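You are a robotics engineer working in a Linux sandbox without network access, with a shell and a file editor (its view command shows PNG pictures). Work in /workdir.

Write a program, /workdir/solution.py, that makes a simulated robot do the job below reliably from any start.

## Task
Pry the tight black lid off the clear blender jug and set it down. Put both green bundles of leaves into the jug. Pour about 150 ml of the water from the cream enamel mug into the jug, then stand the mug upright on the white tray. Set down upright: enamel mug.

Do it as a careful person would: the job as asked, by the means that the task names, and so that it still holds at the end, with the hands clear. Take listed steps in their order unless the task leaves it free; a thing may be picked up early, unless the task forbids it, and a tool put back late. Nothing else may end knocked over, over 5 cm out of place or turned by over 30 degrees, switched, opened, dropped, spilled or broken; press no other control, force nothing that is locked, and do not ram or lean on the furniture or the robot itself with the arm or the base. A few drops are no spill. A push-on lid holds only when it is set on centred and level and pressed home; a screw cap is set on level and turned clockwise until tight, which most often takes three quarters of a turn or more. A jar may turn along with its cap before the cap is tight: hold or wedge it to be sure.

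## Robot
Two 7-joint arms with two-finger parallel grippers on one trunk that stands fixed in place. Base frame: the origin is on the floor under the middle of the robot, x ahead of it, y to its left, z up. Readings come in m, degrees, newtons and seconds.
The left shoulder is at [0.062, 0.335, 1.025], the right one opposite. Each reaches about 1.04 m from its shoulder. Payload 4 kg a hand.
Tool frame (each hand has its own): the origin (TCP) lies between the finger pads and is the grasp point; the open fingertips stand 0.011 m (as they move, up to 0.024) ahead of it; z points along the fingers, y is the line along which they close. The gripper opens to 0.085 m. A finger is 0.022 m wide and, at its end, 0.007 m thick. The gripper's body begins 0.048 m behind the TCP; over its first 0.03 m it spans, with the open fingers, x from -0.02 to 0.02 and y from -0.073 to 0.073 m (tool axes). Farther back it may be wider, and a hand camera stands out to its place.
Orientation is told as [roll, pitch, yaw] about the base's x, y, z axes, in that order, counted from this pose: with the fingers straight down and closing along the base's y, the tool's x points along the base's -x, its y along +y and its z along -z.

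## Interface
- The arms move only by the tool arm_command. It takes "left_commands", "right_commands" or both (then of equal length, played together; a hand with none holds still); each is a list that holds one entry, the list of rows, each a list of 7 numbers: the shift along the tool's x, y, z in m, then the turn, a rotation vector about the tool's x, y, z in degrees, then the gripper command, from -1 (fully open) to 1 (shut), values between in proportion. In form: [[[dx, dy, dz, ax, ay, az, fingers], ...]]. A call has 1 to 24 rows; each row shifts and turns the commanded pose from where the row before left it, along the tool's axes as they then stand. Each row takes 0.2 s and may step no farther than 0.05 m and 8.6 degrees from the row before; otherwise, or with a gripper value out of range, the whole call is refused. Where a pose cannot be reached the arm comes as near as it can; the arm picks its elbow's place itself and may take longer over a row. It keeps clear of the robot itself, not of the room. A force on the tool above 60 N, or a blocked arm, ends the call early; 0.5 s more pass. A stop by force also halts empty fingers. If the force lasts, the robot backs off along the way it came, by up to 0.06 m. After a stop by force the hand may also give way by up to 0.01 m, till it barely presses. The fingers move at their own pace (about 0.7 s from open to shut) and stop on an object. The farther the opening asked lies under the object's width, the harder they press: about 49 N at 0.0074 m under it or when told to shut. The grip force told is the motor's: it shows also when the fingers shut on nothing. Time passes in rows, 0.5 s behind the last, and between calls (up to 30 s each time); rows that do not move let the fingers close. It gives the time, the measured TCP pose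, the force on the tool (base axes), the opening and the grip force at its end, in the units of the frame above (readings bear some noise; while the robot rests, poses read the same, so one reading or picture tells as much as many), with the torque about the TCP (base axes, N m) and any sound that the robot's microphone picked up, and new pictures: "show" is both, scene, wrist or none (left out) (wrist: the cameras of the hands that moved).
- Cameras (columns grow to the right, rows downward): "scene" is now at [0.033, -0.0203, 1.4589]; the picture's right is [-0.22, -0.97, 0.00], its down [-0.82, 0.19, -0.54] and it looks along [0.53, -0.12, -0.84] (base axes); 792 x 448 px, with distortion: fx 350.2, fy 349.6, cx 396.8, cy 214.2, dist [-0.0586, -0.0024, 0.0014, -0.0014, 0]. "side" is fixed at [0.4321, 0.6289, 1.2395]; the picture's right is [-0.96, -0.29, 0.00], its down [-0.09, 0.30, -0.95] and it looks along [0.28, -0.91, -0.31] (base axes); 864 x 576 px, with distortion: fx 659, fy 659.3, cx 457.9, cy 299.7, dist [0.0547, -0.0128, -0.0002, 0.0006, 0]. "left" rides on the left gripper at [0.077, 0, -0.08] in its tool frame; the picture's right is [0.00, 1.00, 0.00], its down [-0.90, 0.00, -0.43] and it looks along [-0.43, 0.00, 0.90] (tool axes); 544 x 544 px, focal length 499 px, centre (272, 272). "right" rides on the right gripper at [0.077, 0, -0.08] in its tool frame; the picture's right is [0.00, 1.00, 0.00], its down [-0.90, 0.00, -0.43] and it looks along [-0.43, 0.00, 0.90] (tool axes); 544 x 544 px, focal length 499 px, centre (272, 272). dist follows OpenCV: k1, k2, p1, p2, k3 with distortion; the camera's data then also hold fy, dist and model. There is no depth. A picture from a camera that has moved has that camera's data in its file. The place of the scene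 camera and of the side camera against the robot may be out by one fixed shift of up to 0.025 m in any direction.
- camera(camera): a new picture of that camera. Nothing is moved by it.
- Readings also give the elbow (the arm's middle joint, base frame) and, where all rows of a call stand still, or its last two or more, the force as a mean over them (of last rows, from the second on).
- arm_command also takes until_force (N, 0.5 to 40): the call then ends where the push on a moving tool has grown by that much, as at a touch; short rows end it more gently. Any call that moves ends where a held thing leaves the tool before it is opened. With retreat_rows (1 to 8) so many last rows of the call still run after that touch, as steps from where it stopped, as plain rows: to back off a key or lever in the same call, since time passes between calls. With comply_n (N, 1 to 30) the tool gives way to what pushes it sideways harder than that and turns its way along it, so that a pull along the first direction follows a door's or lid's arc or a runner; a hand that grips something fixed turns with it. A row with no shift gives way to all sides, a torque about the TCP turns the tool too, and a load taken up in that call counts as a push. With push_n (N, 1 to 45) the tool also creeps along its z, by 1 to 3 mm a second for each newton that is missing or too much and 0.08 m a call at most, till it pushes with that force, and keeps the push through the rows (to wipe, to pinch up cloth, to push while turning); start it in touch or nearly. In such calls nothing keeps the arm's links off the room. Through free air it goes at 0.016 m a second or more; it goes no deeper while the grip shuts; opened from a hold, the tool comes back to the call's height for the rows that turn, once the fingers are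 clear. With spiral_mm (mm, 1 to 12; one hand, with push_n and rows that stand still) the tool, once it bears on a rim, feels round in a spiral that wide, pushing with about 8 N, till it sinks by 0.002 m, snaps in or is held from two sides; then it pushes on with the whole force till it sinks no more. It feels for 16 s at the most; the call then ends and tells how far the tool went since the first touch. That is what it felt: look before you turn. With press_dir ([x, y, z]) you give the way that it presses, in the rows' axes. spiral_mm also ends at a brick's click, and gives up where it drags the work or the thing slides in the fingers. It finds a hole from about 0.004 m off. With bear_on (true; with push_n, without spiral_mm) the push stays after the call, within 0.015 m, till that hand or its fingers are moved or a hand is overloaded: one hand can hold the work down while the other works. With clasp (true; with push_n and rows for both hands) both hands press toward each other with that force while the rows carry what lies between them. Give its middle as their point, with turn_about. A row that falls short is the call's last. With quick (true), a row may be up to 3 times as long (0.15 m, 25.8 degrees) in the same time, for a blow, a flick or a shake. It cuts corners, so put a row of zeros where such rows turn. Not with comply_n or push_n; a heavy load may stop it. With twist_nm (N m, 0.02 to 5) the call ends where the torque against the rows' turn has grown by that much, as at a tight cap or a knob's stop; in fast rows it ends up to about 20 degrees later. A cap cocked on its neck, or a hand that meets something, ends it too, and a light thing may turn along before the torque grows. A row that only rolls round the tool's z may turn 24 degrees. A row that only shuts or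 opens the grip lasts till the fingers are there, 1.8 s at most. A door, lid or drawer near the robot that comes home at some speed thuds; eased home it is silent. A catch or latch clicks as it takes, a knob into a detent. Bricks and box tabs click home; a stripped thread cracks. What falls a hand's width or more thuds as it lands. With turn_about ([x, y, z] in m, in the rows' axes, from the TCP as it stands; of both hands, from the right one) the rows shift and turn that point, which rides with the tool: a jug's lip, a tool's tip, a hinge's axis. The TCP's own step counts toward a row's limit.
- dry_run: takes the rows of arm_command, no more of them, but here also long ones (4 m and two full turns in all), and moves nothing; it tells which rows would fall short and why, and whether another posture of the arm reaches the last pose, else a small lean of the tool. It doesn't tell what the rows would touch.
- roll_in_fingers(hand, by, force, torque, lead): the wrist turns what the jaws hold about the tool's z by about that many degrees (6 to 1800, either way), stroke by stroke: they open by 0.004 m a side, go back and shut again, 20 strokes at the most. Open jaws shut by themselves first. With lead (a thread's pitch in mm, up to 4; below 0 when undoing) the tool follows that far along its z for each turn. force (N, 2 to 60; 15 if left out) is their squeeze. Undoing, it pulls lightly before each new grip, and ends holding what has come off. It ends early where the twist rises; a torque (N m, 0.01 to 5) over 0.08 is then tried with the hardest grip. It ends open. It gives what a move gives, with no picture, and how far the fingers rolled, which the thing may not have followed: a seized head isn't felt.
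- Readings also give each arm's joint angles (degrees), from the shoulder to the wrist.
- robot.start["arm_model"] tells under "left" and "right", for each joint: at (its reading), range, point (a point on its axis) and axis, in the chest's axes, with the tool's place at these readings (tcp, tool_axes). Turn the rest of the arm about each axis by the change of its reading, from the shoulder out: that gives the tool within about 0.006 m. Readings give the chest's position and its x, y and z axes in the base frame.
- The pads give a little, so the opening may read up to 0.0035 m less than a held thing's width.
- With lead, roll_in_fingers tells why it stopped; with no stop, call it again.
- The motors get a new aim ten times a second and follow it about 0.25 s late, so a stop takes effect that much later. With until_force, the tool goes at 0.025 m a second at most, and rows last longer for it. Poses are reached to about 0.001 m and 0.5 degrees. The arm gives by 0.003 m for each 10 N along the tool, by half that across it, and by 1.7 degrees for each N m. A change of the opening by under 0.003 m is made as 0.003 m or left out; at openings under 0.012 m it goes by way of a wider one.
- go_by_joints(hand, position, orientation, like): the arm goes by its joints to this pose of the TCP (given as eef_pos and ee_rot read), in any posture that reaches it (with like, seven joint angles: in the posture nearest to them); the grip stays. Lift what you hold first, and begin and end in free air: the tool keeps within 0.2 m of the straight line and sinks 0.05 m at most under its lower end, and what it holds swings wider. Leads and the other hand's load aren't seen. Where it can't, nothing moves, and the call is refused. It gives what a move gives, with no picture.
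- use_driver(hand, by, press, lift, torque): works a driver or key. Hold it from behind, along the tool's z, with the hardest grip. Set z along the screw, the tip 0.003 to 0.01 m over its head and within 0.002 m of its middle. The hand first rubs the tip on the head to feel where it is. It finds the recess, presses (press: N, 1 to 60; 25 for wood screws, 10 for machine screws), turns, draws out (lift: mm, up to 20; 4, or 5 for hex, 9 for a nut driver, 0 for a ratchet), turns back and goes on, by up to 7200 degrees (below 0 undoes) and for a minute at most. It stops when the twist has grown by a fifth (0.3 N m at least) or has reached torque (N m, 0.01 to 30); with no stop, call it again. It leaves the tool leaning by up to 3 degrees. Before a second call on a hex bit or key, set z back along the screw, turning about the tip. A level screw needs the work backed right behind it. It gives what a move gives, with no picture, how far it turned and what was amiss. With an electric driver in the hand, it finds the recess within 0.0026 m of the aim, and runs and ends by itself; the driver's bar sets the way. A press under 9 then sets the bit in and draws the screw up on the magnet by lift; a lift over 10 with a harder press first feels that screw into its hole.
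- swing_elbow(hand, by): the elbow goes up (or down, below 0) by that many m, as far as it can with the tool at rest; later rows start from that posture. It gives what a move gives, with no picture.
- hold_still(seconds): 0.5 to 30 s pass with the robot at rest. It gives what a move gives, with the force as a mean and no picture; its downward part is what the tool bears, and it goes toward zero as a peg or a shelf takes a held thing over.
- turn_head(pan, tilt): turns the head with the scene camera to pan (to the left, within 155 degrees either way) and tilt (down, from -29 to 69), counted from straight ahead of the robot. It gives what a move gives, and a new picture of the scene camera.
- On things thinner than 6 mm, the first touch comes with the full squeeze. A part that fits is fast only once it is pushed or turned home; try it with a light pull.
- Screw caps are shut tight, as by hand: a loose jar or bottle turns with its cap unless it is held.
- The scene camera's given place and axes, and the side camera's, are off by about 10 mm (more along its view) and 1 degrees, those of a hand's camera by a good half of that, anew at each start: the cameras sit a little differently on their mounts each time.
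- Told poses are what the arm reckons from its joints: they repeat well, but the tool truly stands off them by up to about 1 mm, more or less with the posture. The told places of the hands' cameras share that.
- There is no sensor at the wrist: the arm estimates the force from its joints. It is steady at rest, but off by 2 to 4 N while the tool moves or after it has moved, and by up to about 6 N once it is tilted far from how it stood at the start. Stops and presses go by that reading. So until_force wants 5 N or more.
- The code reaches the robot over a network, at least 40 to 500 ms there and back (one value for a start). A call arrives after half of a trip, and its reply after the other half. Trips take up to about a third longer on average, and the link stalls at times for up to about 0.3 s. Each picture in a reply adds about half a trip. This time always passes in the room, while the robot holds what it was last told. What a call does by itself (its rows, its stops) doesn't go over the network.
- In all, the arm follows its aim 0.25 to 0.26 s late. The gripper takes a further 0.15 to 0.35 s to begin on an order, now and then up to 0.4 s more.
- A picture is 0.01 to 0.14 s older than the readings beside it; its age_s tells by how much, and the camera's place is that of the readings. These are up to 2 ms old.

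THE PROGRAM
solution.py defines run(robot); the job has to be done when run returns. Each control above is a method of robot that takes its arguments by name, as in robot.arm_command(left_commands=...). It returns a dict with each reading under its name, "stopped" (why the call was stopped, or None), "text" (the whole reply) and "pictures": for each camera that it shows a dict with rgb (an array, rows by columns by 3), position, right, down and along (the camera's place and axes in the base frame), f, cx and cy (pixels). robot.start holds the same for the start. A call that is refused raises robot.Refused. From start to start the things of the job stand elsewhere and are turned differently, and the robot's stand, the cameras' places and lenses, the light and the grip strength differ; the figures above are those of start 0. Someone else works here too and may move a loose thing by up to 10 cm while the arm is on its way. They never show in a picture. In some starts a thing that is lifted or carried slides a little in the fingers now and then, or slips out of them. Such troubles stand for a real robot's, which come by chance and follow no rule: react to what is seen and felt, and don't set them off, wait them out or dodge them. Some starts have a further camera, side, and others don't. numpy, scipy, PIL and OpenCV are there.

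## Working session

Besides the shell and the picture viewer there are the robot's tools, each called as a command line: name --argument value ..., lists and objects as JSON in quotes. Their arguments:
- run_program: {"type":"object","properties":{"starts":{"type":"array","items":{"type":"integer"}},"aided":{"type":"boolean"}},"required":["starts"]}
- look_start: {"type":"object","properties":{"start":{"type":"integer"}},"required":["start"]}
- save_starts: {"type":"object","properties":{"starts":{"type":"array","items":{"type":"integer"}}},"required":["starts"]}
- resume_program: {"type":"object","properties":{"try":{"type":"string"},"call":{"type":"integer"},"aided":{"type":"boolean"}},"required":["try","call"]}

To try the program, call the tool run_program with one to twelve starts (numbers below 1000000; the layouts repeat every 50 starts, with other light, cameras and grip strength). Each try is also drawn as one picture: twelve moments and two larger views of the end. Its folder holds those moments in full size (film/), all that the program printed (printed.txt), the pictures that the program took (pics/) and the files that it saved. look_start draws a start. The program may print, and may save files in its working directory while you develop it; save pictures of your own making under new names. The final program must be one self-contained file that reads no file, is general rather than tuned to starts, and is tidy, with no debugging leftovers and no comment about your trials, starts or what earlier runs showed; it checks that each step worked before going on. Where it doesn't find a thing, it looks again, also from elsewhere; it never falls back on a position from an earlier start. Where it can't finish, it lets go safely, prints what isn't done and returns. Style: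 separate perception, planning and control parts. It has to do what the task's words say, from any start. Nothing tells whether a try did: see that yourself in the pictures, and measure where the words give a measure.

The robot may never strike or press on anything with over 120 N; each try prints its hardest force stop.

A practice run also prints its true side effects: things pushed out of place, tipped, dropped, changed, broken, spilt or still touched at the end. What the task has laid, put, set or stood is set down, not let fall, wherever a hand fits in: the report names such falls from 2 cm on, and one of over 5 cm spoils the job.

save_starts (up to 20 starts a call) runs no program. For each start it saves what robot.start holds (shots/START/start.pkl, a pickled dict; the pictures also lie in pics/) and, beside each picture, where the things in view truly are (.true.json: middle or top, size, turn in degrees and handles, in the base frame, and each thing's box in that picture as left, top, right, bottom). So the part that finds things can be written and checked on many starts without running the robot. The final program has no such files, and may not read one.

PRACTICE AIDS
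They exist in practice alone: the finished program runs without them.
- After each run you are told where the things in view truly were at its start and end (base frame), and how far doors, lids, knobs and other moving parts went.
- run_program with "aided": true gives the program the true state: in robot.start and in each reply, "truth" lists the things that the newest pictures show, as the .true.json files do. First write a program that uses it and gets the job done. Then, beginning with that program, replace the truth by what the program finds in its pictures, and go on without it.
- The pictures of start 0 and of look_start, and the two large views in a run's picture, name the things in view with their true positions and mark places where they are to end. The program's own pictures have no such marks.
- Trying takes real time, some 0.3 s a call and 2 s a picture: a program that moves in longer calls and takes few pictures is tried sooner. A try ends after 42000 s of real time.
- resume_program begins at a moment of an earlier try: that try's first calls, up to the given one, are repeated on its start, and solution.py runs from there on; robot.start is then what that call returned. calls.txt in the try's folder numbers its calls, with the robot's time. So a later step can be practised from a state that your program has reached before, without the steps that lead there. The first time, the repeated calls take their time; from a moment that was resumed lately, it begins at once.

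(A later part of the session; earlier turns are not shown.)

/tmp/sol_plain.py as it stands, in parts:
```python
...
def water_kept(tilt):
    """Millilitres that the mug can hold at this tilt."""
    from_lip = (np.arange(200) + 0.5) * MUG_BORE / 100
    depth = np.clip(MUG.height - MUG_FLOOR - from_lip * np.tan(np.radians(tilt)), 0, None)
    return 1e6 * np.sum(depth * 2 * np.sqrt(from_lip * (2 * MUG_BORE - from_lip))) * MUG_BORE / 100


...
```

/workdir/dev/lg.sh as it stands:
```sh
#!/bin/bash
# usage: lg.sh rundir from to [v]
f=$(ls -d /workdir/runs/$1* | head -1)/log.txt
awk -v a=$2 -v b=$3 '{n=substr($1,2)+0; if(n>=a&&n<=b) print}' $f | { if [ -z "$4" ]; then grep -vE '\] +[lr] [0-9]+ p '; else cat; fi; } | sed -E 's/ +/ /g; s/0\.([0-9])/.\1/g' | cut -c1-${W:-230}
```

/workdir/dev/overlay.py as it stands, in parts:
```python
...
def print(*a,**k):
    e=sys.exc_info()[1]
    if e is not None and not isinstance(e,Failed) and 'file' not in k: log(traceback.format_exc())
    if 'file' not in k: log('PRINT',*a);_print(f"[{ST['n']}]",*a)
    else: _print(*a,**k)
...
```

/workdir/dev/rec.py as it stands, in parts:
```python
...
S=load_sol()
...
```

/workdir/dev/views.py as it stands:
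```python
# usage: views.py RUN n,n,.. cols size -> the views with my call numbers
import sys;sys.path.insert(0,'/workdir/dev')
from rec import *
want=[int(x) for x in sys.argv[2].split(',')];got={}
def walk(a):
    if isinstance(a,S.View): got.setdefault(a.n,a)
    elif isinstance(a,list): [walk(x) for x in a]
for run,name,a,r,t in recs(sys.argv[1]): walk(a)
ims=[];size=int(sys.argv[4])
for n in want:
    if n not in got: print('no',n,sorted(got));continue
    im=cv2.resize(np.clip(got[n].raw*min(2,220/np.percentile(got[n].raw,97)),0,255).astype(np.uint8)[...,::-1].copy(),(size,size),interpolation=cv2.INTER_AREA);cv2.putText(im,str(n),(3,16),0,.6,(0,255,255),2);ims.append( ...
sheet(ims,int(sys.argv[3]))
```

run_program --starts '[50,54,57,58,59,60,61,62,63,64,66,67]' --aided true

```text
start 50: the program ran to its end; ended at 784 s after 296 calls; force stops 0; side effects: spilled 7 ml or g; something was spilt; picture: runs/046_start50/film.png
truly, at the start (base frame, m): blender jug middle [0.616, -0.455, 0.853], turned -33.0 degrees; pandan bundle middle [0.804, 0.024, 0.787], turned -176.0 degrees; pandan bundle middle [0.806, -0.036, 0.783], turned -168.0 degrees; enamel cup middle [0.596, 0.069, 0.805], turned 178.0 degrees; draining tray top [0.814, -0.113, 0.764], turned -176.0 degrees; blender lid middle [0.596, -0.442, 0.963], turned -33.0 degrees; pandan tea box middle [0.655, -0.615, 1.197], turned 0.0 degrees
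truly, at the end (base frame, m): blender jug middle [0.62, -0.457, 0.853], turned -37.0 degrees; pandan bundle middle [0.612, -0.424, 0.904], turned 0.0 degrees; pandan bundle middle [0.61, -0.447, 0.843], turned 17.0 degrees; enamel cup middle [0.779, -0.034, 0.809], turned -174.0 degrees; draining tray top [0.814, -0.113, 0.764], turned -176.0 degrees; oven heat dial middle [0.585, -1.078, 1.03], turned to 0.0 degrees (shut 0.0, open 270.0); oven door middle [0.608, -0.796, 0.981], turned to 0.0 degrees (shut 0.0, open 88.0); oven timer middle [0.585, -1.078, 0.9], turned to 0.0 degrees (shut 0.0, open 270.0)
truly, parts that move: oven door turns from 0 (shut) to 88 (open) degrees: 0 at the start, 0 to 0 on the way, 0 at the end; waffle maker lid turns from 0 (shut) to 95 (open) degrees: -0 at the start, -0 to -0 on the way, -0 at the end; blender rotor turns from 0 (shut) to 360 (open) degrees: -0 at the start, -0 to 4.4 on the way, 4.4 at the end; oven heat dial turns from 0 (shut) to 270 (open) degrees: 0 at the start, 0 to 0 on the way, 0 at the end; oven timer turns from 0 (shut) to 270 (open) degrees: 0 at the start, 0 to 0 on the way, 0 at the end; waffle maker socket switch turns from -7 (shut) to 7 (open) degrees: -7 at the start, -7 to -7 on the way, -7 at the end; oven socket switch turns from -7 (shut) to 7 (open) degrees: 7 at the start, 7 to 7 on the way, 7 at the end; sideboard top drawer slides from 0 (shut) to 280 (open) mm: 0 at the start, 0 to 0 on the way, 0 at the end
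[132] load_bundle: it slipped out of the fingers
[225] pour_water: too little water ran out
[260] Poured about 165 ml.
[296] All done.

start 54: the program ran to its end; ended at 452 s after 206 calls; force stops 0; side effects: none; picture: runs/046_start54/film.png
truly, at the start (base frame, m): blender jug middle [0.722, -0.35, 0.853], turned 63.0 degrees; pandan bundle middle [0.833, 0.035, 0.787], turned 100.0 degrees; pandan bundle middle [0.774, 0.027, 0.783], turned 108.0 degrees; enamel cup middle [0.789, 0.25, 0.805], turned -84.0 degrees; draining tray top [0.698, 0.011, 0.764], turned 100.0 degrees; blender lid middle [0.711, -0.371, 0.963], turned 63.0 degrees; pandan tea box middle [0.655, -0.615, 1.197], turned 0.0 degrees
truly, at the end (base frame, m): blender jug middle [0.729, -0.353, 0.853], turned 66.0 degrees; pandan bundle middle [0.733, -0.396, 0.896], turned -136.0 degrees; pandan bundle middle [0.71, -0.369, 0.843], turned -162.0 degrees; enamel cup middle [0.766, -0.009, 0.809], turned -89.0 degrees; draining tray top [0.698, 0.011, 0.764], turned 100.0 degrees; oven heat dial middle [0.585, -1.078, 1.03], turned to 0.0 degrees (shut 0.0, open 270.0); oven door middle [0.608, -0.796, 0.981], turned to 0.0 degrees (shut 0.0, open 88.0); oven timer middle [0.585, -1.078, 0.9], turned to 0.0 degrees (shut 0.0, open 270.0)
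truly, parts that move: oven door turns from 0 (shut) to 88 (open) degrees: 0 at the start, 0 to 0 on the way, 0 at the end; oven heat dial turns from 0 (shut) to 270 (open) degrees: 0 at the start, 0 to 0 on the way, 0 at the end; oven timer turns from 0 (shut) to 270 (open) degrees: 0 at the start, 0 to 0 on the way, 0 at the end; waffle maker lid turns from 0 (shut) to 95 (open) degrees: -0 at the start, -0 to -0 on the way, -0 at the end; blender rotor turns from 0 (shut) to 360 (open) degrees: -0 at the start, -3.1 to -0 on the way, -1.8 at the end; waffle maker socket switch turns from -7 (shut) to 7 (open) degrees: -7 at the start, -7 to -7 on the way, -7 at the end; oven socket switch turns from -7 (shut) to 7 (open) degrees: 7 at the start, 7 to 7 on the way, 7 at the end; sideboard top drawer slides from 0 (shut) to 280 (open) mm: 0 at the start, 0 to 0 on the way, 0 at the end
[152] pour_water: the left hand touched something on its way
[189] Poured about 147 ml.
[205] All done.

start 57: the program ran to its end; ended at 548 s after 236 calls; force stops 0; side effects: none; picture: runs/046_start57/film.png
truly, at the start (base frame, m): blender jug middle [0.593, -0.424, 0.853], turned -115.0 degrees; pandan bundle middle [0.829, 0.07, 0.787], turned 115.0 degrees; pandan bundle middle [0.774, 0.048, 0.783], turned 123.0 degrees; enamel cup middle [0.575, 0.277, 0.805], turned 85.0 degrees; draining tray top [0.705, 0.012, 0.764], turned 115.0 degrees; blender lid middle [0.603, -0.403, 0.963], turned -114.0 degrees; pandan tea box middle [0.655, -0.565, 1.197], turned 0.0 degrees
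truly, at the end (base frame, m): blender jug middle [0.594, -0.424, 0.853], turned -104.0 degrees; pandan bundle middle [0.604, -0.375, 0.924], turned 157.0 degrees; pandan bundle middle [0.594, -0.402, 0.845], turned 168.0 degrees; enamel cup middle [0.711, -0.003, 0.809], turned -1.0 degrees; draining tray top [0.705, 0.012, 0.764], turned 115.0 degrees; oven timer middle [0.585, -1.028, 0.9], turned to 0.0 degrees (shut 0.0, open 270.0); oven door middle [0.608, -0.746, 0.981], turned to 0.0 degrees (shut 0.0, open 88.0)
truly, parts that move: oven door turns from 0 (shut) to 88 (open) degrees: 0 at the start, 0 to 0 on the way, 0 at the end; waffle maker lid turns from 0 (shut) to 95 (open) degrees: -0 at the start, -0 to -0 on the way, -0 at the end; blender rotor turns from 0 (shut) to 360 (open) degrees: -0 at the start, -14.2 to -0 on the way, -14.2 at the end; oven heat dial turns from 0 (shut) to 270 (open) degrees: 0 at the start, 0 to 0 on the way, 0 at the end; oven timer turns from 0 (shut) to 270 (open) degrees: 0 at the start, 0 to 0 on the way, 0 at the end; waffle maker socket switch turns from -7 (shut) to 7 (open) degrees: -7 at the start, -7 to -7 on the way, -7 at the end; oven socket switch turns from -7 (shut) to 7 (open) degrees: 7 at the start, 7 to 7 on the way, 7 at the end; sideboard top drawer slides from 0 (shut) to 280 (open) mm: 0 at the start, 0 to 0 on the way, 0 at the end
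[194] Poured about 149 ml.
[236] All done.

start 58: the program ran to its end; ended at 628 s after 286 calls; force stops 0; side effects: spilled 13 ml or g; something was spilt; picture: runs/046_start58/film.png
truly, at the start (base frame, m): blender jug middle [0.708, -0.441, 0.853], turned -172.0 degrees; pandan bundle middle [0.903, -0.087, 0.787], turned 101.0 degrees; pandan bundle middle [0.845, -0.095, 0.783], turned 109.0 degrees; enamel cup middle [0.726, 0.162, 0.805], turned -59.0 degrees; draining tray top [0.769, -0.113, 0.764], turned 101.0 degrees; pandan tea box middle [0.705, -0.565, 1.197], turned 0.0 degrees
truly, at the end (base frame, m): blender jug middle [0.709, -0.44, 0.853], turned -172.0 degrees; pandan bundle middle [0.71, -0.428, 0.849], turned 94.0 degrees; pandan bundle middle [0.759, -0.444, 0.854], turned 28.0 degrees; enamel cup middle [0.744, -0.124, 0.809], turned -97.0 degrees; draining tray top [0.769, -0.113, 0.764], turned 101.0 degrees; oven heat dial middle [0.635, -1.028, 1.03], turned to 0.0 degrees (shut 0.0, open 270.0)
truly, parts that move: oven door turns from 0 (shut) to 88 (open) degrees: 0 at the start, 0 to 0 on the way, 0 at the end; oven heat dial turns from 0 (shut) to 270 (open) degrees: 0 at the start, 0 to 0 on the way, 0 at the end; blender rotor turns from 0 (shut) to 360 (open) degrees: -0 at the start, -0.1 to 0.6 on the way, -0.1 at the end; waffle maker lid turns from 0 (shut) to 95 (open) degrees: -0 at the start, -0 to -0 on the way, -0 at the end; waffle maker socket switch turns from -7 (shut) to 7 (open) degrees: -7 at the start, -7 to -7 on the way, -7 at the end; sideboard top drawer slides from 0 (shut) to 280 (open) mm: 0 at the start, 0 to 0 on the way, 0 at the end; oven socket switch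 turns from -7 (shut) to 7 (open) degrees: 7 at the start, 7 to 7 on the way, 7 at the end
[139] load_bundle: the bundle is not where it was
[200] pour_water: it slipped out of the fingers
[246] Poured about 146 ml.
[285] All done.

start 59: the program ran to its end; ended at 421 s after 185 calls; force stops 0; side effects: none; picture: runs/046_start59/film.png
truly, at the start (base frame, m): blender jug middle [0.635, -0.24, 0.853], turned 61.0 degrees; pandan bundle middle [0.673, 0.232, 0.787], turned -172.0 degrees; pandan bundle middle [0.678, 0.172, 0.783], turned -164.0 degrees; enamel cup middle [0.582, 0.41, 0.805], turned 94.0 degrees; draining tray top [0.691, 0.096, 0.764], turned -172.0 degrees; blender lid middle [0.623, -0.261, 0.963], turned 61.0 degrees; pandan tea box middle [0.655, -0.515, 1.197], turned 0.0 degrees; blender rotor middle [0.623, -0.261, 0.783], turned to 0.0 degrees (shut 0.0, open 360.0)
truly, at the end (base frame, m): blender jug middle [0.638, -0.242, 0.853], turned 63.0 degrees; pandan bundle middle [0.629, -0.276, 0.898], turned 25.0 degrees; pandan bundle middle [0.633, -0.257, 0.842], turned 94.0 degrees; enamel cup middle [0.721, 0.068, 0.809], turned 38.0 degrees; draining tray top [0.691, 0.096, 0.764], turned -172.0 degrees; oven timer middle [0.585, -0.978, 0.9], turned to 0.0 degrees (shut 0.0, open 270.0); oven door middle [0.608, -0.696, 0.981], turned to 0.0 degrees (shut 0.0, open 88.0)
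truly, parts that move: blender rotor turns from 0 (shut) to 360 (open) degrees: 0 at the start, -1.7 to 0 on the way, -1.7 at the end; oven door turns from 0 (shut) to 88 (open) degrees: 0 at the start, 0 to 0 on the way, 0 at the end; oven timer turns from 0 (shut) to 270 (open) degrees: 0 at the start, 0 to 0 on the way, 0 at the end; waffle maker lid turns from 0 (shut) to 95 (open) degrees: -0 at the start, -0 to -0 on the way, -0 at the end; sideboard top drawer slides from 0 (shut) to 280 (open) mm: 0 at the start, 0 to 0 on the way, 0 at the end; waffle maker socket switch turns from -7 (shut) to 7 (open) degrees: -7 at the start, -7 to -7 on the way, -7 at the end; oven socket switch turns from -7 (shut) to 7 (open) degrees: 7 at the start, 7 to 7 on the way, 7 at the end; far sideboard door turns from 0 (shut) to 92 (open) degrees: 0 at the start, 0 to 0 on the way, 0 at the end
[167] Poured about 145 ml.
[185] All done.

start 60: the program ran to its end; ended at 515 s after 206 calls; force stops 0; side effects: none; picture: runs/046_start60/film.png
truly, at the start (base frame, m): blender jug middle [0.641, -0.188, 0.853], turned 30.0 degrees; pandan bundle middle [0.594, 0.108, 0.787], turned -87.0 degrees; pandan bundle middle [0.654, 0.108, 0.783], turned -79.0 degrees; enamel cup middle [0.57, 0.325, 0.805], turned 0.0 degrees; draining tray top [0.731, 0.116, 0.764], turned -86.0 degrees; blender lid middle [0.621, -0.2, 0.963], turned 30.0 degrees
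truly, at the end (base frame, m): blender jug middle [0.636, -0.189, 0.853], turned 35.0 degrees; pandan bundle middle [0.61, -0.222, 0.846], turned 9.0 degrees; pandan bundle middle [0.615, -0.18, 0.854], turned 2.0 degrees; enamel cup middle [0.796, 0.124, 0.809], turned -56.0 degrees; draining tray top [0.731, 0.116, 0.764], turned -86.0 degrees; oven heat dial middle [0.585, -1.028, 1.03], turned to 0.0 degrees (shut 0.0, open 270.0); oven timer middle [0.585, -1.028, 0.9], turned to 0.0 degrees (shut 0.0, open 270.0); oven door middle [0.608, -0.746, 0.981], turned to 0.0 degrees (shut 0.0, open 88.0)
truly, parts that move: oven door turns from 0 (shut) to 88 (open) degrees: 0 at the start, 0 to 0 on the way, 0 at the end; oven heat dial turns from 0 (shut) to 270 (open) degrees: 0 at the start, 0 to 0 on the way, 0 at the end; oven timer turns from 0 (shut) to 270 (open) degrees: 0 at the start, 0 to 0 on the way, 0 at the end; waffle maker lid turns from 0 (shut) to 95 (open) degrees: -0 at the start, -0 to -0 on the way, -0 at the end; blender rotor turns from 0 (shut) to 360 (open) degrees: 0 at the start, 0 to 3.8 on the way, 1.4 at the end; waffle maker socket switch turns from -7 (shut) to 7 (open) degrees: -7 at the start, -7 to -7 on the way, -7 at the end; oven socket switch turns from -7 (shut) to 7 (open) degrees: 7 at the start, 7 to 7 on the way, 7 at the end; sideboard top drawer slides from 0 (shut) to 280 (open) mm: 0 at the start, 0 to 0 on the way, 0 at the end
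[81] load_bundle: it slipped out of the fingers
[189] Poured about 151 ml.
[206] All done.

start 61: the program ran to its end; ended at 413 s after 187 calls; force stops 0; side effects: none; picture: runs/046_start61/film.png
truly, at the start (base frame, m): blender jug middle [0.786, -0.264, 0.853], turned 120.0 degrees; pandan bundle middle [0.7, -0.097, 0.787], turned 0.0 degrees; pandan bundle middle [0.703, -0.038, 0.783], turned 8.0 degrees; enamel cup middle [0.615, 0.296, 0.805], turned 8.0 degrees; draining tray top [0.7, 0.04, 0.764], turned 0.0 degrees; oven door middle [0.608, -0.696, 0.981], turned to 0.0 degrees (shut 0.0, open 88.0); pandan tea box middle [0.655, -0.515, 1.197], turned 0.0 degrees
truly, at the end (base frame, m): blender jug middle [0.787, -0.271, 0.853], turned 119.0 degrees; pandan bundle middle [0.799, -0.268, 0.88], turned -26.0 degrees; pandan bundle middle [0.789, -0.306, 0.847], turned -7.0 degrees; enamel cup middle [0.727, 0.038, 0.809], turned -39.0 degrees; draining tray top [0.7, 0.04, 0.764], turned 0.0 degrees; oven heat dial middle [0.585, -0.978, 1.03], turned to 0.0 degrees (shut 0.0, open 270.0); oven timer middle [0.585, -0.978, 0.9], turned to 0.0 degrees (shut 0.0, open 270.0); oven door middle [0.608, -0.696, 0.981], turned to 0.0 degrees (shut 0.0, open 88.0)
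truly, parts that move: oven door turns from 0 (shut) to 88 (open) degrees: 0 at the start, 0 to 0 on the way, 0 at the end; oven heat dial turns from 0 (shut) to 270 (open) degrees: 0 at the start, 0 to 0 on the way, 0 at the end; oven timer turns from 0 (shut) to 270 (open) degrees: 0 at the start, 0 to 0 on the way, 0 at the end; waffle maker lid turns from 0 (shut) to 95 (open) degrees: -0 at the start, -0 to -0 on the way, -0 at the end; blender rotor turns from 0 (shut) to 360 (open) degrees: 0 at the start, 0 to 1.8 on the way, 1.8 at the end; waffle maker socket switch turns from -7 (shut) to 7 (open) degrees: -7 at the start, -7 to -7 on the way, -7 at the end; oven socket switch turns from -7 (shut) to 7 (open) degrees: 7 at the start, 7 to 7 on the way, 7 at the end; sideboard top drawer slides from 0 (shut) to 280 (open) mm: 0 at the start, 0 to 0 on the way, 0 at the end
[170] Poured about 142 ml.
[187] All done.

start 62: the program ran to its end; ended at 524 s after 221 calls; force stops 0; side effects: none; picture: runs/046_start62/film.png
truly, at the start (base frame, m): blender jug middle [0.724, -0.426, 0.853], turned 141.0 degrees; pandan bundle middle [0.693, 0.153, 0.787], turned 177.0 degrees; pandan bundle middle [0.687, 0.094, 0.783], turned -175.0 degrees; enamel cup middle [0.579, 0.325, 0.805], turned 0.0 degrees; draining tray top [0.686, 0.016, 0.764], turned 177.0 degrees; pandan tea box middle [0.655, -0.565, 1.197], turned 0.0 degrees
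truly, at the end (base frame, m): blender jug middle [0.725, -0.422, 0.853], turned 147.0 degrees; pandan bundle middle [0.749, -0.447, 0.896], turned 39.0 degrees; pandan bundle middle [0.75, -0.428, 0.842], turned 103.0 degrees; enamel cup middle [0.704, 0.035, 0.809], turned -48.0 degrees; draining tray top [0.686, 0.016, 0.764], turned 177.0 degrees; oven door middle [0.608, -0.746, 0.981], turned to 0.0 degrees (shut 0.0, open 88.0)
truly, parts that move: oven door turns from 0 (shut) to 88 (open) degrees: 0 at the start, 0 to 0 on the way, 0 at the end; oven heat dial turns from 0 (shut) to 270 (open) degrees: 0 at the start, 0 to 0 on the way, 0 at the end; oven timer turns from 0 (shut) to 270 (open) degrees: 0 at the start, 0 to 0 on the way, 0 at the end; waffle maker lid turns from 0 (shut) to 95 (open) degrees: -0 at the start, -0 to -0 on the way, -0 at the end; blender rotor turns from 0 (shut) to 360 (open) degrees: -0 at the start, -0 to 4.7 on the way, 4.7 at the end; oven socket switch turns from -7 (shut) to 7 (open) degrees: 7 at the start, 7 to 7 on the way, 7 at the end; waffle maker socket switch turns from -7 (shut) to 7 (open) degrees: -7 at the start, -7 to -7 on the way, -7 at the end; sideboard top drawer slides from 0 (shut) to 280 (open) mm: 0 at the start, 0 to 0 on the way, 0 at the end
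[181] Poured about 158 ml.
[221] All done.

start 63: the program ran to its end; ended at 662 s after 263 calls; force stops 0; side effects: none; picture: runs/046_start63/film.png
truly, at the start (base frame, m): blender jug middle [0.668, -0.385, 0.853], turned 13.0 degrees; pandan bundle middle [0.663, -0.225, 0.787], turned 0.0 degrees; pandan bundle middle [0.665, -0.165, 0.783], turned 8.0 degrees; enamel cup middle [0.61, 0.175, 0.805], turned 18.0 degrees; draining tray top [0.662, -0.088, 0.764], turned 1.0 degrees
truly, at the end (base frame, m): blender jug middle [0.668, -0.382, 0.853], turned 14.0 degrees; pandan bundle middle [0.632, -0.403, 0.892], turned -63.0 degrees; pandan bundle middle [0.645, -0.381, 0.845], turned -115.0 degrees; enamel cup middle [0.679, -0.121, 0.809], turned -38.0 degrees; draining tray top [0.662, -0.088, 0.764], turned 1.0 degrees; oven door middle [0.608, -0.696, 0.981], turned to 0.0 degrees (shut 0.0, open 88.0)
truly, parts that move: oven door turns from 0 (shut) to 88 (open) degrees: 0 at the start, 0 to 0 on the way, 0 at the end; oven heat dial turns from 0 (shut) to 270 (open) degrees: 0 at the start, 0 to 0 on the way, 0 at the end; oven timer turns from 0 (shut) to 270 (open) degrees: 0 at the start, 0 to 0 on the way, 0 at the end; blender rotor turns from 0 (shut) to 360 (open) degrees: 0 at the start, 0 to 0.8 on the way, 0.5 at the end; waffle maker lid turns from 0 (shut) to 95 (open) degrees: -0 at the start, -0 to -0 on the way, -0 at the end; waffle maker socket switch turns from -7 (shut) to 7 (open) degrees: -7 at the start, -7 to -7 on the way, -7 at the end; oven socket switch turns from -7 (shut) to 7 (open) degrees: 7 at the start, 7 to 7 on the way, 7 at the end; sideboard top drawer slides from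 0 (shut) to 280 (open) mm: 0 at the start, 0 to 0 on the way, 0 at the end
[224] Poured about 146 ml.
[263] All done.

start 64: the program ran to its end; ended at 682 s after 293 calls; force stops 0; side effects: none; picture: runs/046_start64/film.png
truly, at the start (base frame, m): blender jug middle [0.796, -0.357, 0.853], turned -99.0 degrees; pandan bundle middle [0.866, -0.066, 0.787], turned 51.0 degrees; pandan bundle middle [0.821, -0.027, 0.783], turned 59.0 degrees; enamel cup middle [0.657, 0.336, 0.805], turned -83.0 degrees; draining tray top [0.759, 0.019, 0.764], turned 52.0 degrees; pandan tea box middle [0.705, -0.565, 1.197], turned 0.0 degrees
truly, at the end (base frame, m): blender jug middle [0.791, -0.339, 0.853], turned -99.0 degrees; pandan bundle middle [0.769, -0.313, 0.85], turned 81.0 degrees; pandan bundle middle [0.808, -0.332, 0.853], turned 77.0 degrees; enamel cup middle [0.744, 0.051, 0.809], turned -29.0 degrees; draining tray top [0.759, 0.019, 0.764], turned 52.0 degrees; oven heat dial middle [0.635, -1.028, 1.03], turned to 0.0 degrees (shut 0.0, open 270.0)
truly, parts that move: oven door turns from 0 (shut) to 88 (open) degrees: 0 at the start, 0 to 0 on the way, 0 at the end; oven heat dial turns from 0 (shut) to 270 (open) degrees: 0 at the start, 0 to 0 on the way, 0 at the end; blender rotor turns from 0 (shut) to 360 (open) degrees: 0 at the start, 0 to 1.9 on the way, 1.9 at the end; waffle maker socket switch turns from -7 (shut) to 7 (open) degrees: -7 at the start, -7 to -7 on the way, -7 at the end; sideboard top drawer slides from 0 (shut) to 280 (open) mm: 0 at the start, 0 to 0 on the way, 0 at the end; waffle maker lid turns from 0 (shut) to 95 (open) degrees: -0 at the start, -0 to -0 on the way, -0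 at the end; oven socket switch turns from -7 (shut) to 7 (open) degrees: 7 at the start, 7 to 7 on the way, 7 at the end; oven timer turns from 0 (shut) to 270 (open) degrees: 0 at the start, 0 to 0 on the way, 0 at the end
[84] set_lid_down: it slipped out of the fingers
[210] pour_water: it slipped out of the fingers
[255] Poured about 149 ml.
[293] All done.

start 66: the program ran to its end; ended at 690 s after 274 calls; force stops 0; side effects: none; picture: runs/046_start66/film.png
truly, at the start (base frame, m): blender jug middle [0.71, -0.507, 0.853], turned 8.0 degrees; pandan bundle middle [0.675, -0.021, 0.787], turned 168.0 degrees; pandan bundle middle [0.66, -0.079, 0.783], turned 176.0 degrees; enamel cup middle [0.634, 0.125, 0.805], turned 0.0 degrees; draining tray top [0.646, -0.155, 0.764], turned 168.0 degrees; pandan tea box middle [0.655, -0.615, 1.197], turned 0.0 degrees; blender lid middle [0.687, -0.51, 0.964], turned 8.0 degrees
truly, at the end (base frame, m): blender jug middle [0.71, -0.497, 0.853], turned 11.0 degrees; pandan bundle middle [0.713, -0.508, 0.887], turned 52.0 degrees; pandan bundle middle [0.673, -0.488, 0.848], turned 83.0 degrees; enamel cup middle [0.693, -0.068, 0.809], turned -31.0 degrees; draining tray top [0.646, -0.155, 0.764], turned 168.0 degrees; oven heat dial middle [0.585, -1.078, 1.03], turned to 0.0 degrees (shut 0.0, open 270.0); oven door middle [0.608, -0.796, 0.981], turned to 0.0 degrees (shut 0.0, open 88.0); oven timer middle [0.585, -1.078, 0.9], turned to 0.0 degrees (shut 0.0, open 270.0)
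truly, parts that move: oven door turns from 0 (shut) to 88 (open) degrees: 0 at the start, 0 to 0 on the way, 0 at the end; waffle maker lid turns from 0 (shut) to 95 (open) degrees: -0 at the start, -0 to -0 on the way, -0 at the end; blender rotor turns from 0 (shut) to 360 (open) degrees: 0 at the start, -0.1 to 8.5 on the way, -0.1 at the end; oven heat dial turns from 0 (shut) to 270 (open) degrees: 0 at the start, 0 to 0 on the way, 0 at the end; oven timer turns from 0 (shut) to 270 (open) degrees: 0 at the start, 0 to 0 on the way, 0 at the end; waffle maker socket switch turns from -7 (shut) to 7 (open) degrees: -7 at the start, -7 to -7 on the way, -7 at the end; oven socket switch turns from -7 (shut) to 7 (open) degrees: 7 at the start, 7 to 7 on the way, 7 at the end; sideboard top drawer slides from 0 (shut) to 280 (open) mm: 0 at the start, 0 to 0 on the way, 0 at the end
[97] load_bundle: the bundle is not where it was
[109] load_bundle: the bundle is not where it was
[124] load_bundle: the bundle is not where it was
[233] Poured about 147 ml.
[272] All done.

start 67: the program ran to its end; ended at 539 s after 215 calls; force stops 0; side effects: none; picture: runs/046_start67/film.png
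truly, at the start (base frame, m): blender jug middle [0.61, -0.34, 0.853], turned 105.0 degrees; pandan bundle middle [0.858, -0.027, 0.787], turned 84.0 degrees; pandan bundle middle [0.799, -0.018, 0.783], turned 92.0 degrees; enamel cup middle [0.739, 0.218, 0.805], turned -133.0 degrees; draining tray top [0.722, -0.012, 0.764], turned 84.0 degrees; blender lid middle [0.616, -0.363, 0.963], turned 105.0 degrees; pandan tea box middle [0.655, -0.565, 1.197], turned 0.0 degrees
truly, at the end (base frame, m): blender jug middle [0.614, -0.341, 0.853], turned 105.0 degrees; pandan bundle middle [0.645, -0.358, 0.914], turned -64.0 degrees; pandan bundle middle [0.613, -0.364, 0.842], turned 162.0 degrees; enamel cup middle [0.795, -0.015, 0.809], turned -114.0 degrees; draining tray top [0.722, -0.012, 0.764], turned 84.0 degrees; oven heat dial middle [0.585, -1.028, 1.03], turned to 0.0 degrees (shut 0.0, open 270.0); oven timer middle [0.585, -1.028, 0.9], turned to 0.0 degrees (shut 0.0, open 270.0); oven door middle [0.608, -0.746, 0.981], turned to 0.0 degrees (shut 0.0, open 88.0)
truly, parts that move: oven door turns from 0 (shut) to 88 (open) degrees: 0 at the start, 0 to 0 on the way, 0 at the end; blender rotor turns from 0 (shut) to 360 (open) degrees: -0 at the start, -0 to 10.8 on the way, 8 at the end; oven heat dial turns from 0 (shut) to 270 (open) degrees: 0 at the start, 0 to 0 on the way, 0 at the end; oven timer turns from 0 (shut) to 270 (open) degrees: 0 at the start, 0 to 0 on the way, 0 at the end; waffle maker lid turns from 0 (shut) to 95 (open) degrees: -0 at the start, -0 to -0 on the way, -0 at the end; waffle maker socket switch turns from -7 (shut) to 7 (open) degrees: -7 at the start, -7 to -7 on the way, -7 at the end; oven socket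 switch turns from -7 (shut) to 7 (open) degrees: 7 at the start, 7 to 7 on the way, 7 at the end; sideboard top drawer slides from 0 (shut) to 280 (open) mm: 0 at the start, 0 to 0 on the way, 0 at the end
[159] pour_water: the left hand touched something on its way
[197] Poured about 146 ml.
[215] All done.
```

```bash
cd /workdir; W=210 bash dev/lg.sh 046_start50 188 262 v | grep -vE "find_rim|find_handle|look from|find_leaves"
```

```text
[190 t=479] travel [left, the mug] -> plan c=5.39 [P(.543,.027,.869 x@32 z@32/30), P(.605,.066,.826 x@32 z@32/30)] q=[ 60. 52. 0. 93. 70. 67. -142.] None cpu .6
[192 t=480] l 1 p [.5455 .0274 .8684] F [-1.0, 1.9, 4.7] open .0850 gap .085 .0 
[193 t=485] l 17 p [.6077 .0664 .8268] F [-3.9, .7, 6.3] open .0850 gap .085 .6 
[194 t=486] l 1 p [.6077 .066 .8287] F [-3.6, 1.3, 9.4] open .0720 gap .078 2.5 
[195 t=488] TRUTH enamel cup [ .598 .07 .822 179. 1. ]
[195 t=488] l 5 p [.608 .0663 .846 ] F [-2.2, 1.0, -.7] open .0720 gap .078 2.4 
[197 t=491] fit_held_mug [view197, P(.611,.068,.777 x@177 z@172/-90)] -> [P(.612,.069,.779 x@177 z@172/-90), .5919]
[197 t=491] find_water [view197, P(.612,.069,.779 x@177 z@172/-90)] -> [199.1, P(.612,.069,.779 x@177 z@-168/-89), .779]
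[197 t=491] measure_water [] -> 199.1 cpu .2
[197 t=491] reach pour plan c=3.26 [P(.608,.067,.846 x@32 z@32/30), P(.608,.067,1.082 x@32 z@32/30), P(.581,-.240,1.082 x@-0 z@0/31), P(.577,-.244,1.094 x@17 z@-16/46), P(.580,-.241,1.067 x@23 z@-45/53), P(.590
[198 t=500] TRUTH enamel cup [ .589 -.045 1.059 166. 0. ]
[198 t=500] l 24 p [ .5977 -.0501 1.0826] F [-1.1, 3.2, -.5] open .0720 gap .078 2.6 
[199 t=503] TRUTH enamel cup [ .574 -.232 1.058 146. 1. ]
[199 t=503] l 13 p [ .5813 -.2406 1.0824] F [-1.5, 2.1, -.3] open .0720 gap .078 2.6 
[201 t=506] fit_held_mug [view201, P(.586,-.239,1.015 x@145 z@8/-90)] -> [P(.585,-.240,1.015 x@145 z@8/-90), .545]
[201 t=506] find_water [view201, P(.585,-.240,1.015 x@145 z@8/-90)] -> [199.1, P(.585,-.240,1.015 x@145 z@12/-90), .7713]
[201 t=506] measure_water [] -> 199.1 cpu .2
[202 t=506] == tip_mug
[203 t=513] TRUTH enamel cup [ .561 -.245 1.052 143. 48. ]
[203 t=513] l 24 p [ .5796 -.2409 1.0685] F [-.4, 1.1, -2.5] open .0720 gap .078 2.6 
[204 t=519] TRUTH enamel cup [ .562 -.244 1.052 141. 62. ]
[204 t=519] l 24 p [ .5834 -.2376 1.0643] F [.5, .9, -2.3] open .0720 gap .078 2.3 
[205 t=524] TRUTH enamel cup [ .565 -.24 1.054 138. 74. ]
[205 t=524] l 21 p [ .5883 -.2327 1.0619] F [1.7, .2, -2.3] open .0720 gap .078 2.3 
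[207 t=532] TRUTH enamel cup [ .581 -.231 1.057 152. 11. ]
[207 t=532] l 16 p [ .582 -.2388 1.083 ] F [-.6, 2.6, 1.4] open .0720 gap .0764 19.0 
[209 t=535] fit_held_mug [view209, P(.586,-.239,1.015 x@145 z@-169/-90)] -> [P(.588,-.239,1.015 x@145 z@-169/-90), .4619]
[209 t=535] find_water [view209, P(.588,-.239,1.015 x@145 z@-169/-90)] -> [87.64, P(.597,-.239,1.016 x@145 z@-179/-84), .3801]
[209 t=535] measure_water [] -> 87.64 cpu .2
[210 t=535] == tip_mug
[211 t=543] TRUTH enamel cup [ .561 -.244 1.052 147. 57. ]
[211 t=543] l 24 p [ .5811 -.235 1.0668] F [.1, -.1, -1.0] open .0720 gap .0764 18.4 
[212 t=549] TRUTH enamel cup [ .565 -.24 1.055 143. 71. ]
[212 t=549] l 24 p [ .5871 -.2287 1.0642] F [-1.0, .2, -1.8] open .0720 gap .0764 18.6 
[213 t=552] TRUTH enamel cup [ .567 -.237 1.056 141. 76. ]
[213 t=552] l 10 p [ .5903 -.226 1.0629] F [1.4, .0, -2.0] open .0720 gap .0764 18.3 
[215 t=560] TRUTH enamel cup [ .574 -.231 1.058 153. 6. ]
[215 t=560] l 16 p [ .5781 -.2387 1.0839] F [-.5, 2.2, 1.1] open .0720 gap .0764 18.2 
[217 t=562] fit_held_mug [view217, P(.586,-.239,1.015 x@145 z@-145/-90)] -> [P(.584,-.239,1.015 x@145 z@-145/-90), .4706]
[217 t=562] find_water [view217, P(.584,-.239,1.015 x@145 z@-145/-90)] -> [88.49, P(.587,-.239,1.015 x@145 z@-177/-87), .3464]
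[217 t=562] measure_water [] -> 88.49 cpu .2
[218 t=562] == tip_mug
[219 t=570] TRUTH enamel cup [ .562 -.243 1.051 145. 58. ]
[219 t=570] l 24 p [ .5828 -.2348 1.0653] F [.7, .0, -2.4] open .0720 gap .0764 18.4 
[220 t=576] TRUTH enamel cup [ .566 -.239 1.053 141. 72. ]
[220 t=576] l 24 p [ .589 -.2281 1.0614] F [.5, .4, -2.5] open .0720 gap .076 19.2 
[221 t=579] TRUTH enamel cup [ .569 -.237 1.056 139. 79. ]
[221 t=579] l 12 p [ .5921 -.2259 1.061 ] F [2.1, -1.2, -2.3] open .0720 gap .076 18.2 
[223 t=586] TRUTH enamel cup [ .575 -.231 1.058 153. 5. ]
[223 t=586] l 16 p [ .5801 -.2383 1.0841] F [-.9, 1.5, 1.0] open .0720 gap .076 19.1 
[225 t=589] fit_held_mug [view225, P(.586,-.239,1.015 x@145 z@-142/-90)] -> [P(.586,-.238,1.015 x@145 z@-142/-90), .4812]
[225 t=589] find_water [view225, P(.586,-.238,1.015 x@145 z@-142/-90)] -> [74.03, P(.587,-.238,1.015 x@145 z@-168/-89), .3403]
[225 t=589] measure_water [] -> 74.03 cpu .2
[225 t=589] PRINT pour_water: too little water ran out
[225 t=589] == recover
[226 t=592] == put_back
[227 t=597] TRUTH enamel cup [ .602 .073 1.03 -175. 13. ]
[227 t=597] l 24 p [.6065 .0665 1.056 ] F [-3.0, 1.7, 2.1] open .0720 gap .076 18.4 
[228 t=600] TRUTH enamel cup [ .604 .074 .854 -175. 13. ]
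[228 t=600] l 12 p [.6083 .0669 .8797] F [.0, 1.1, 2.3] open .0720 gap .076 18.4 
[229 t=604] TRUTH enamel cup [ .603 .074 .81 -175. 13. ]
[229 t=604] l 12 p [.6078 .0673 .8359] F [-2.0, 1.5, 1.6] open .0720 gap .076 18.3 
[230 t=606] l 22 p [.6076 .0675 .8349] F [-2.5, 1.8, 1.9] open .0720 gap .076 18.2 stopped in row 4 (left hand): the force on the tool changed by as much as was asked; the commanded pose now lies on the row's l
[231 t=607] TRUTH enamel cup [ .608 .078 .805 -174. 0. ]
[231 t=607] l 1 p [.608 .0674 .8357] F [-1.6, 1.2, 5.2] open .0850 gap .085 .1 
[232 t=609] l 6 p [.5561 .0344 .8699] F [-1.2, 2.0, 2.6] open .0850 gap .085 .1 
[232 t=609] == pour_water
[235 t=620] travel [left, a place to wait] -> plan c=.86 [P(.420,.400,1.120 x@15 z@15/50)] q=[ -4. -19. 2. 121. 10. 39. -15.] None cpu .8
[249 t=663] workable [P(.599,-.224,.760 x@85 z@0/-90)] -> True cpu .9
[249 t=663] == take_mug
[250 t=666] l 1 p [.5665 .0768 1.0034] F [-1.8, 1.8, 1.5] open .0850 gap .085 .1 
[253 t=682] travel [left, the mug] -> plan c=3.75 [P(.537,.066,.847 x@8 z@8/45), P(.619,.078,.825 x@8 z@8/45)] q=[ 48. 39. 0. 117. 96. 36. -145.] None cpu .7
[255 t=683] l 1 p [.5357 .0669 .8477] F [-1.3, 1.4, 2.8] open .0850 gap .085 .1 
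[256 t=688] l 18 p [.6176 .0779 .825 ] F [-2.1, 1.3, 3.3] open .0850 gap .085 .0 
[257 t=689] l 1 p [.6176 .0778 .8258] F [-.5, .6, 2.6] open .0720 gap .08 27.6 
[258 t=691] TRUTH enamel cup [ .608 .078 .825 -174. 0. ]
[258 t=691] l 5 p [.6182 .0781 .8458] F [-.7, .8, .3] open .0720 gap .08 27.1 
[260 t=694] fit_held_mug [view260, P(.620,.078,.780 x@-174 z@-175/-90)] -> [P(.621,.078,.781 x@-174 z@-175/-90), .5626]
[260 t=694] find_water [view260, P(.621,.078,.781 x@-174 z@-175/-90)] -> [34.04, P(.622,.079,.781 x@-174 z@-171/-90), .7508]
[260 t=694] measure_water [] -> 34.04 cpu .1
[260 t=694] PRINT Poured about 165 ml.
[260 t=694] == stand_mug
[260 t=694] reach the tray plan c=.86 [P(.617,.078,.845 x@8 z@8/45), P(.617,.078,.915 x@8 z@8/45), P(.788,-.033,.915 x@8 z@8/45), P(.788,-.033,.841 x@8 z@8/45), P(.739,-.040,.890 x@8 z@8/45)] q=[ 41. 42. 3. 107
[261 t=700] TRUTH enamel cup [ .779 -.034 .894 -174. 0. ]
[261 t=700] l 19 p [ .7887 -.0338 .9149] F [-.5, 1.3, .4] open .0720 gap .08 27.2 
```

```bash
cd /workdir; W=210 bash dev/lg.sh 046_start58 190 248 v | grep -vE "find_rim|find_handle|look from|find_leaves"
```

```text
[192 t=407] travel [left, the mug] -> plan c=3.54 [P(.634,.176,.839 x@0 z@0/15), P(.717,.176,.817 x@0 z@0/15)] q=[ 9. 66. -26. 128. -24. -94. 17.] None cpu .7
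[194 t=408] l 1 p [.6335 .1759 .8389] F [-.8, 2.8, 1.2] open .0850 gap .0851 .0 
[195 t=412] l 18 p [.7143 .1758 .8163] F [-.9, 1.2, 3.2] open .0850 gap .0851 .2 
[196 t=413] l 1 p [.7142 .1753 .8172] F [-1.9, -1.0, 4.9] open .0720 gap .0775 32.9 
[197 t=414] TRUTH enamel cup [ .728 .164 .825 -59. 0. ]
[197 t=414] l 5 p [.7148 .1762 .8371] F [-1.9, .3, -1.0] open .0720 gap .0775 32.8 
[199 t=417] fit_held_mug [view199, P(.719,.177,.780 x@-58 z@0/-90)] -> [P(.722,.178,.780 x@-58 z@0/-90), .6741]
[199 t=417] find_water [view199, P(.722,.178,.780 x@-58 z@0/-90)] -> [194.9, P(.723,.178,.780 x@-58 z@180/-89), .5741]
[199 t=417] measure_water [] -> 194.9 cpu .1
[199 t=417] reach pour plan c=2.04 [P(.715,.176,.837 x@0 z@0/15), P(.715,.176,1.032 x@0 z@0/15), P(.645,-.339,1.032 x@-15 z@-15/16), P(.639,-.346,1.046 x@24 z@-24/25), P(.639,-.346,1.022 x@33 z@-36/29), P(.647,
[200 t=420] TRUTH enamel cup [ .735 .2 .807 -67. 2. ]
[200 t=420] l 24 p [.7151 .1758 .9434] F [-2.1, 1.9, 2.6] open .0720 gap .0724 .0 stopped in row 8 (left hand): the held thing left the tool; the commanded pose is now the measured one thud
[200 t=420] PRINT pour_water: it slipped out of the fingers
[200 t=420] == recover
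[201 t=421] TRUTH enamel cup [ .735 .199 .805 -71. 0. ]
[202 t=422] l 1 p [.7151 .1758 .9435] F [-2.1, 2.0, 3.1] open .0850 gap .0851 .1 
[203 t=424] l 6 p [.6469 .1765 .9622] F [-.3, 1.6, 1.3] open .0850 gap .0851 .1 
[203 t=424] == pour_water
[221 t=472] workable [P(.662,-.320,.760 x@148 z@0/-90)] -> True cpu 1.0
[221 t=472] == take_mug
[222 t=474] l 1 p [.5595 .116 .9931] F [-3.2, .9, .1] open .0850 gap .0851 .0 
[226 t=494] travel [left, the mug] -> plan c=4.49 [P(.649,.191,.839 x@16 z@16/15), P(.728,.213,.817 x@16 z@16/15)] q=[ 36. 60. 0. 118. -53. -74. 1.] None cpu .7
[228 t=495] l 1 p [.6475 .1899 .8388] F [-1.9, -1.1, .9] open .0850 gap .0851 .0 
[229 t=499] l 17 p [.726 .2131 .8161] F [-2.5, 1.5, .9] open .0850 gap .0851 .1 
[230 t=501] TRUTH enamel cup [ .735 .202 .805 -70. 0. ]
[230 t=501] l 1 p [.726 .2136 .8172] F [-2.5, 2.1, 2.0] open .0720 gap .0796 41.4 
[231 t=502] TRUTH enamel cup [ .734 .201 .824 -66. 1. ]
[231 t=502] l 5 p [.7259 .2133 .8366] F [-2.5, 1.7, -.9] open .0720 gap .0792 38.7 
[233 t=505] fit_held_mug [view233, P(.729,.213,.779 x@-71 z@2/-90)] -> [P(.728,.216,.779 x@-71 z@2/-90), .62]
[233 t=505] find_water [view233, P(.728,.216,.779 x@-71 z@2/-90)] -> [182.9, P(.730,.216,.779 x@-71 z@-163/-89), .613]
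[233 t=505] measure_water [] -> 182.9 cpu .1
[233 t=505] reach pour plan c=2.30 [P(.726,.213,.837 x@16 z@16/15), P(.726,.213,1.032 x@16 z@16/15), P(.644,-.335,1.032 x@-30 z@-30/16), P(.636,-.341,1.045 x@9 z@-39/25), P(.636,-.341,1.021 x@18 z@-52/29), P(.6
[234 t=511] TRUTH enamel cup [ .709 .051 1.02 -79. 0. ]
[234 t=511] l 24 p [.7043 .0649 1.0325] F [-1.0, 1.7, -1.6] open .0720 gap .0792 38.4 
[235 t=516] TRUTH enamel cup [ .648 -.305 1.019 -106. 0. ]
[235 t=516] l 24 p [ .651 -.2909 1.032 ] F [1.1, 1.3, -1.8] open .0720 gap .0785 36.4 
[236 t=518] TRUTH enamel cup [ .641 -.349 1.019 -109. 0. ]
[236 t=518] l 3 p [ .6445 -.3347 1.0323] F [.8, 1.9, -3.8] open .0720 gap .0785 36.9 
[238 t=520] fit_held_mug [view238, P(.649,-.335,.975 x@-117 z@-15/-90)] -> [P(.647,-.333,.975 x@-117 z@-15/-90), .6551]
[238 t=520] find_water [view238, P(.647,-.333,.975 x@-117 z@-15/-90)] -> [184.6, P(.647,-.333,.975 x@-117 z@60/-90), .6429]
[238 t=520] measure_water [] -> 184.6 cpu .2
[239 t=520] == tip_mug
[240 t=526] TRUTH enamel cup [ .63 -.36 1.022 -97. 49. ]
[240 t=526] l 24 p [ .6386 -.3423 1.0225] F [2.5, 1.9, -1.0] open .0720 gap .0785 36.2 
[241 t=532] TRUTH enamel cup [ .634 -.357 1.024 -87. 64. ]
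[241 t=532] l 24 p [ .6424 -.3399 1.0202] F [1.8, .8, -2.3] open .0720 gap .0785 36.2 
[242 t=536] TRUTH enamel cup [ .641 -.355 1.025 -72. 74. ]
[242 t=536] l 20 p [ .6469 -.3367 1.0194] F [2.4, .8, -1.2] open .0720 gap .0771 24.6 
[244 t=543] TRUTH enamel cup [ .646 -.352 1.019 -102. 2. ]
[244 t=543] l 16 p [ .6464 -.3371 1.0331] F [.8, 1.6, -.9] open .0720 gap .0756 18.1 
[246 t=546] fit_held_mug [view246, P(.649,-.336,.976 x@-117 z@121/-90)] -> [P(.649,-.336,.975 x@-117 z@121/-90), .5774]
[246 t=546] find_water [view246, P(.649,-.336,.975 x@-117 z@121/-90)] -> [48.5, P(.652,-.337,.975 x@-117 z@149/-88), .571]
[246 t=546] measure_water [] -> 48.5 cpu .2
[246 t=546] PRINT Poured about 146 ml.
[246 t=546] == stand_mug
[246 t=546] reach the tray plan c=.83 [P(.646,-.337,1.032 x@-30 z@-30/16), P(.646,-.337,1.032 x@-30 z@-30/16), P(.743,-.109,1.033 x@-30 z@-30/18), P(.743,-.109,.834 x@-30 z@-30/18), P(.686,-.076,.857 x@-30 z@-3
[247 t=550] TRUTH enamel cup [ .743 -.123 1.016 -97. 1. ]
[247 t=550] l 18 p [ .7436 -.1083 1.034 ] F [.2, 2.3, -2.6] open .0720 gap .0739 17.9 
```

```bash
cd /workdir; python3 dev/views.py 046_start50 197,202,209,210,217,218,225,260 4 300; grep -A1 "reach pour" runs/046_start50/log.txt | head -1 | sed 's/.*q=//'; grep "reach pour" runs/046_start*/log.txt | sed -E 's/.*start([0-9]+).*(pour az.*)/\1 \2/'; python3 - <<'E'
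import sys;sys.path.insert(0,'/workdir/dev')
from rec import *
print([(t,round(S.water_kept(t))) for t in range(66,86,2)])
E
```

```text
[  54.   55.    5.   92.   75.   59. -141.] pour az45 pt[ 0.6142 -0.211   1.015 ]
50 pour az45 pt[ 0.6142 -0.211   1.015 ]
54 pour az-135 pt[ 0.7132 -0.3946  0.985 ]
57 pour az-135 pt[ 0.5905 -0.2722  1.015 ]
58 pour az50 pt[ 0.6783 -0.3078  0.975 ]
58 pour az35 pt[ 0.6813 -0.3125  0.975 ]
59 pour az90 pt[ 0.6366 -0.2448  0.985 ]
60 pour az25 pt[ 0.6342 -0.1921  0.975 ]
61 pour az-120 pt[ 0.798  -0.3117  1.015 ]
62 pour az65 pt[ 0.6281 -0.2212  0.975 ]
63 pour az15 pt[ 0.6076 -0.3561  0.985 ]
64 pour az30 pt[ 0.6877 -0.1471  0.975 ]
64 pour az45 pt[ 0.6845 -0.1438  0.975 ]
66 pour az30 pt[ 0.6202 -0.2472  0.979 ]
67 pour az30 pt[ 0.6395 -0.3626  0.997 ]
[(66, 84), (68, 74), (70, 64), (72, 55), (74, 46), (76, 38), (78, 30), (80, 23), (82, 16), (84, 11)]
```

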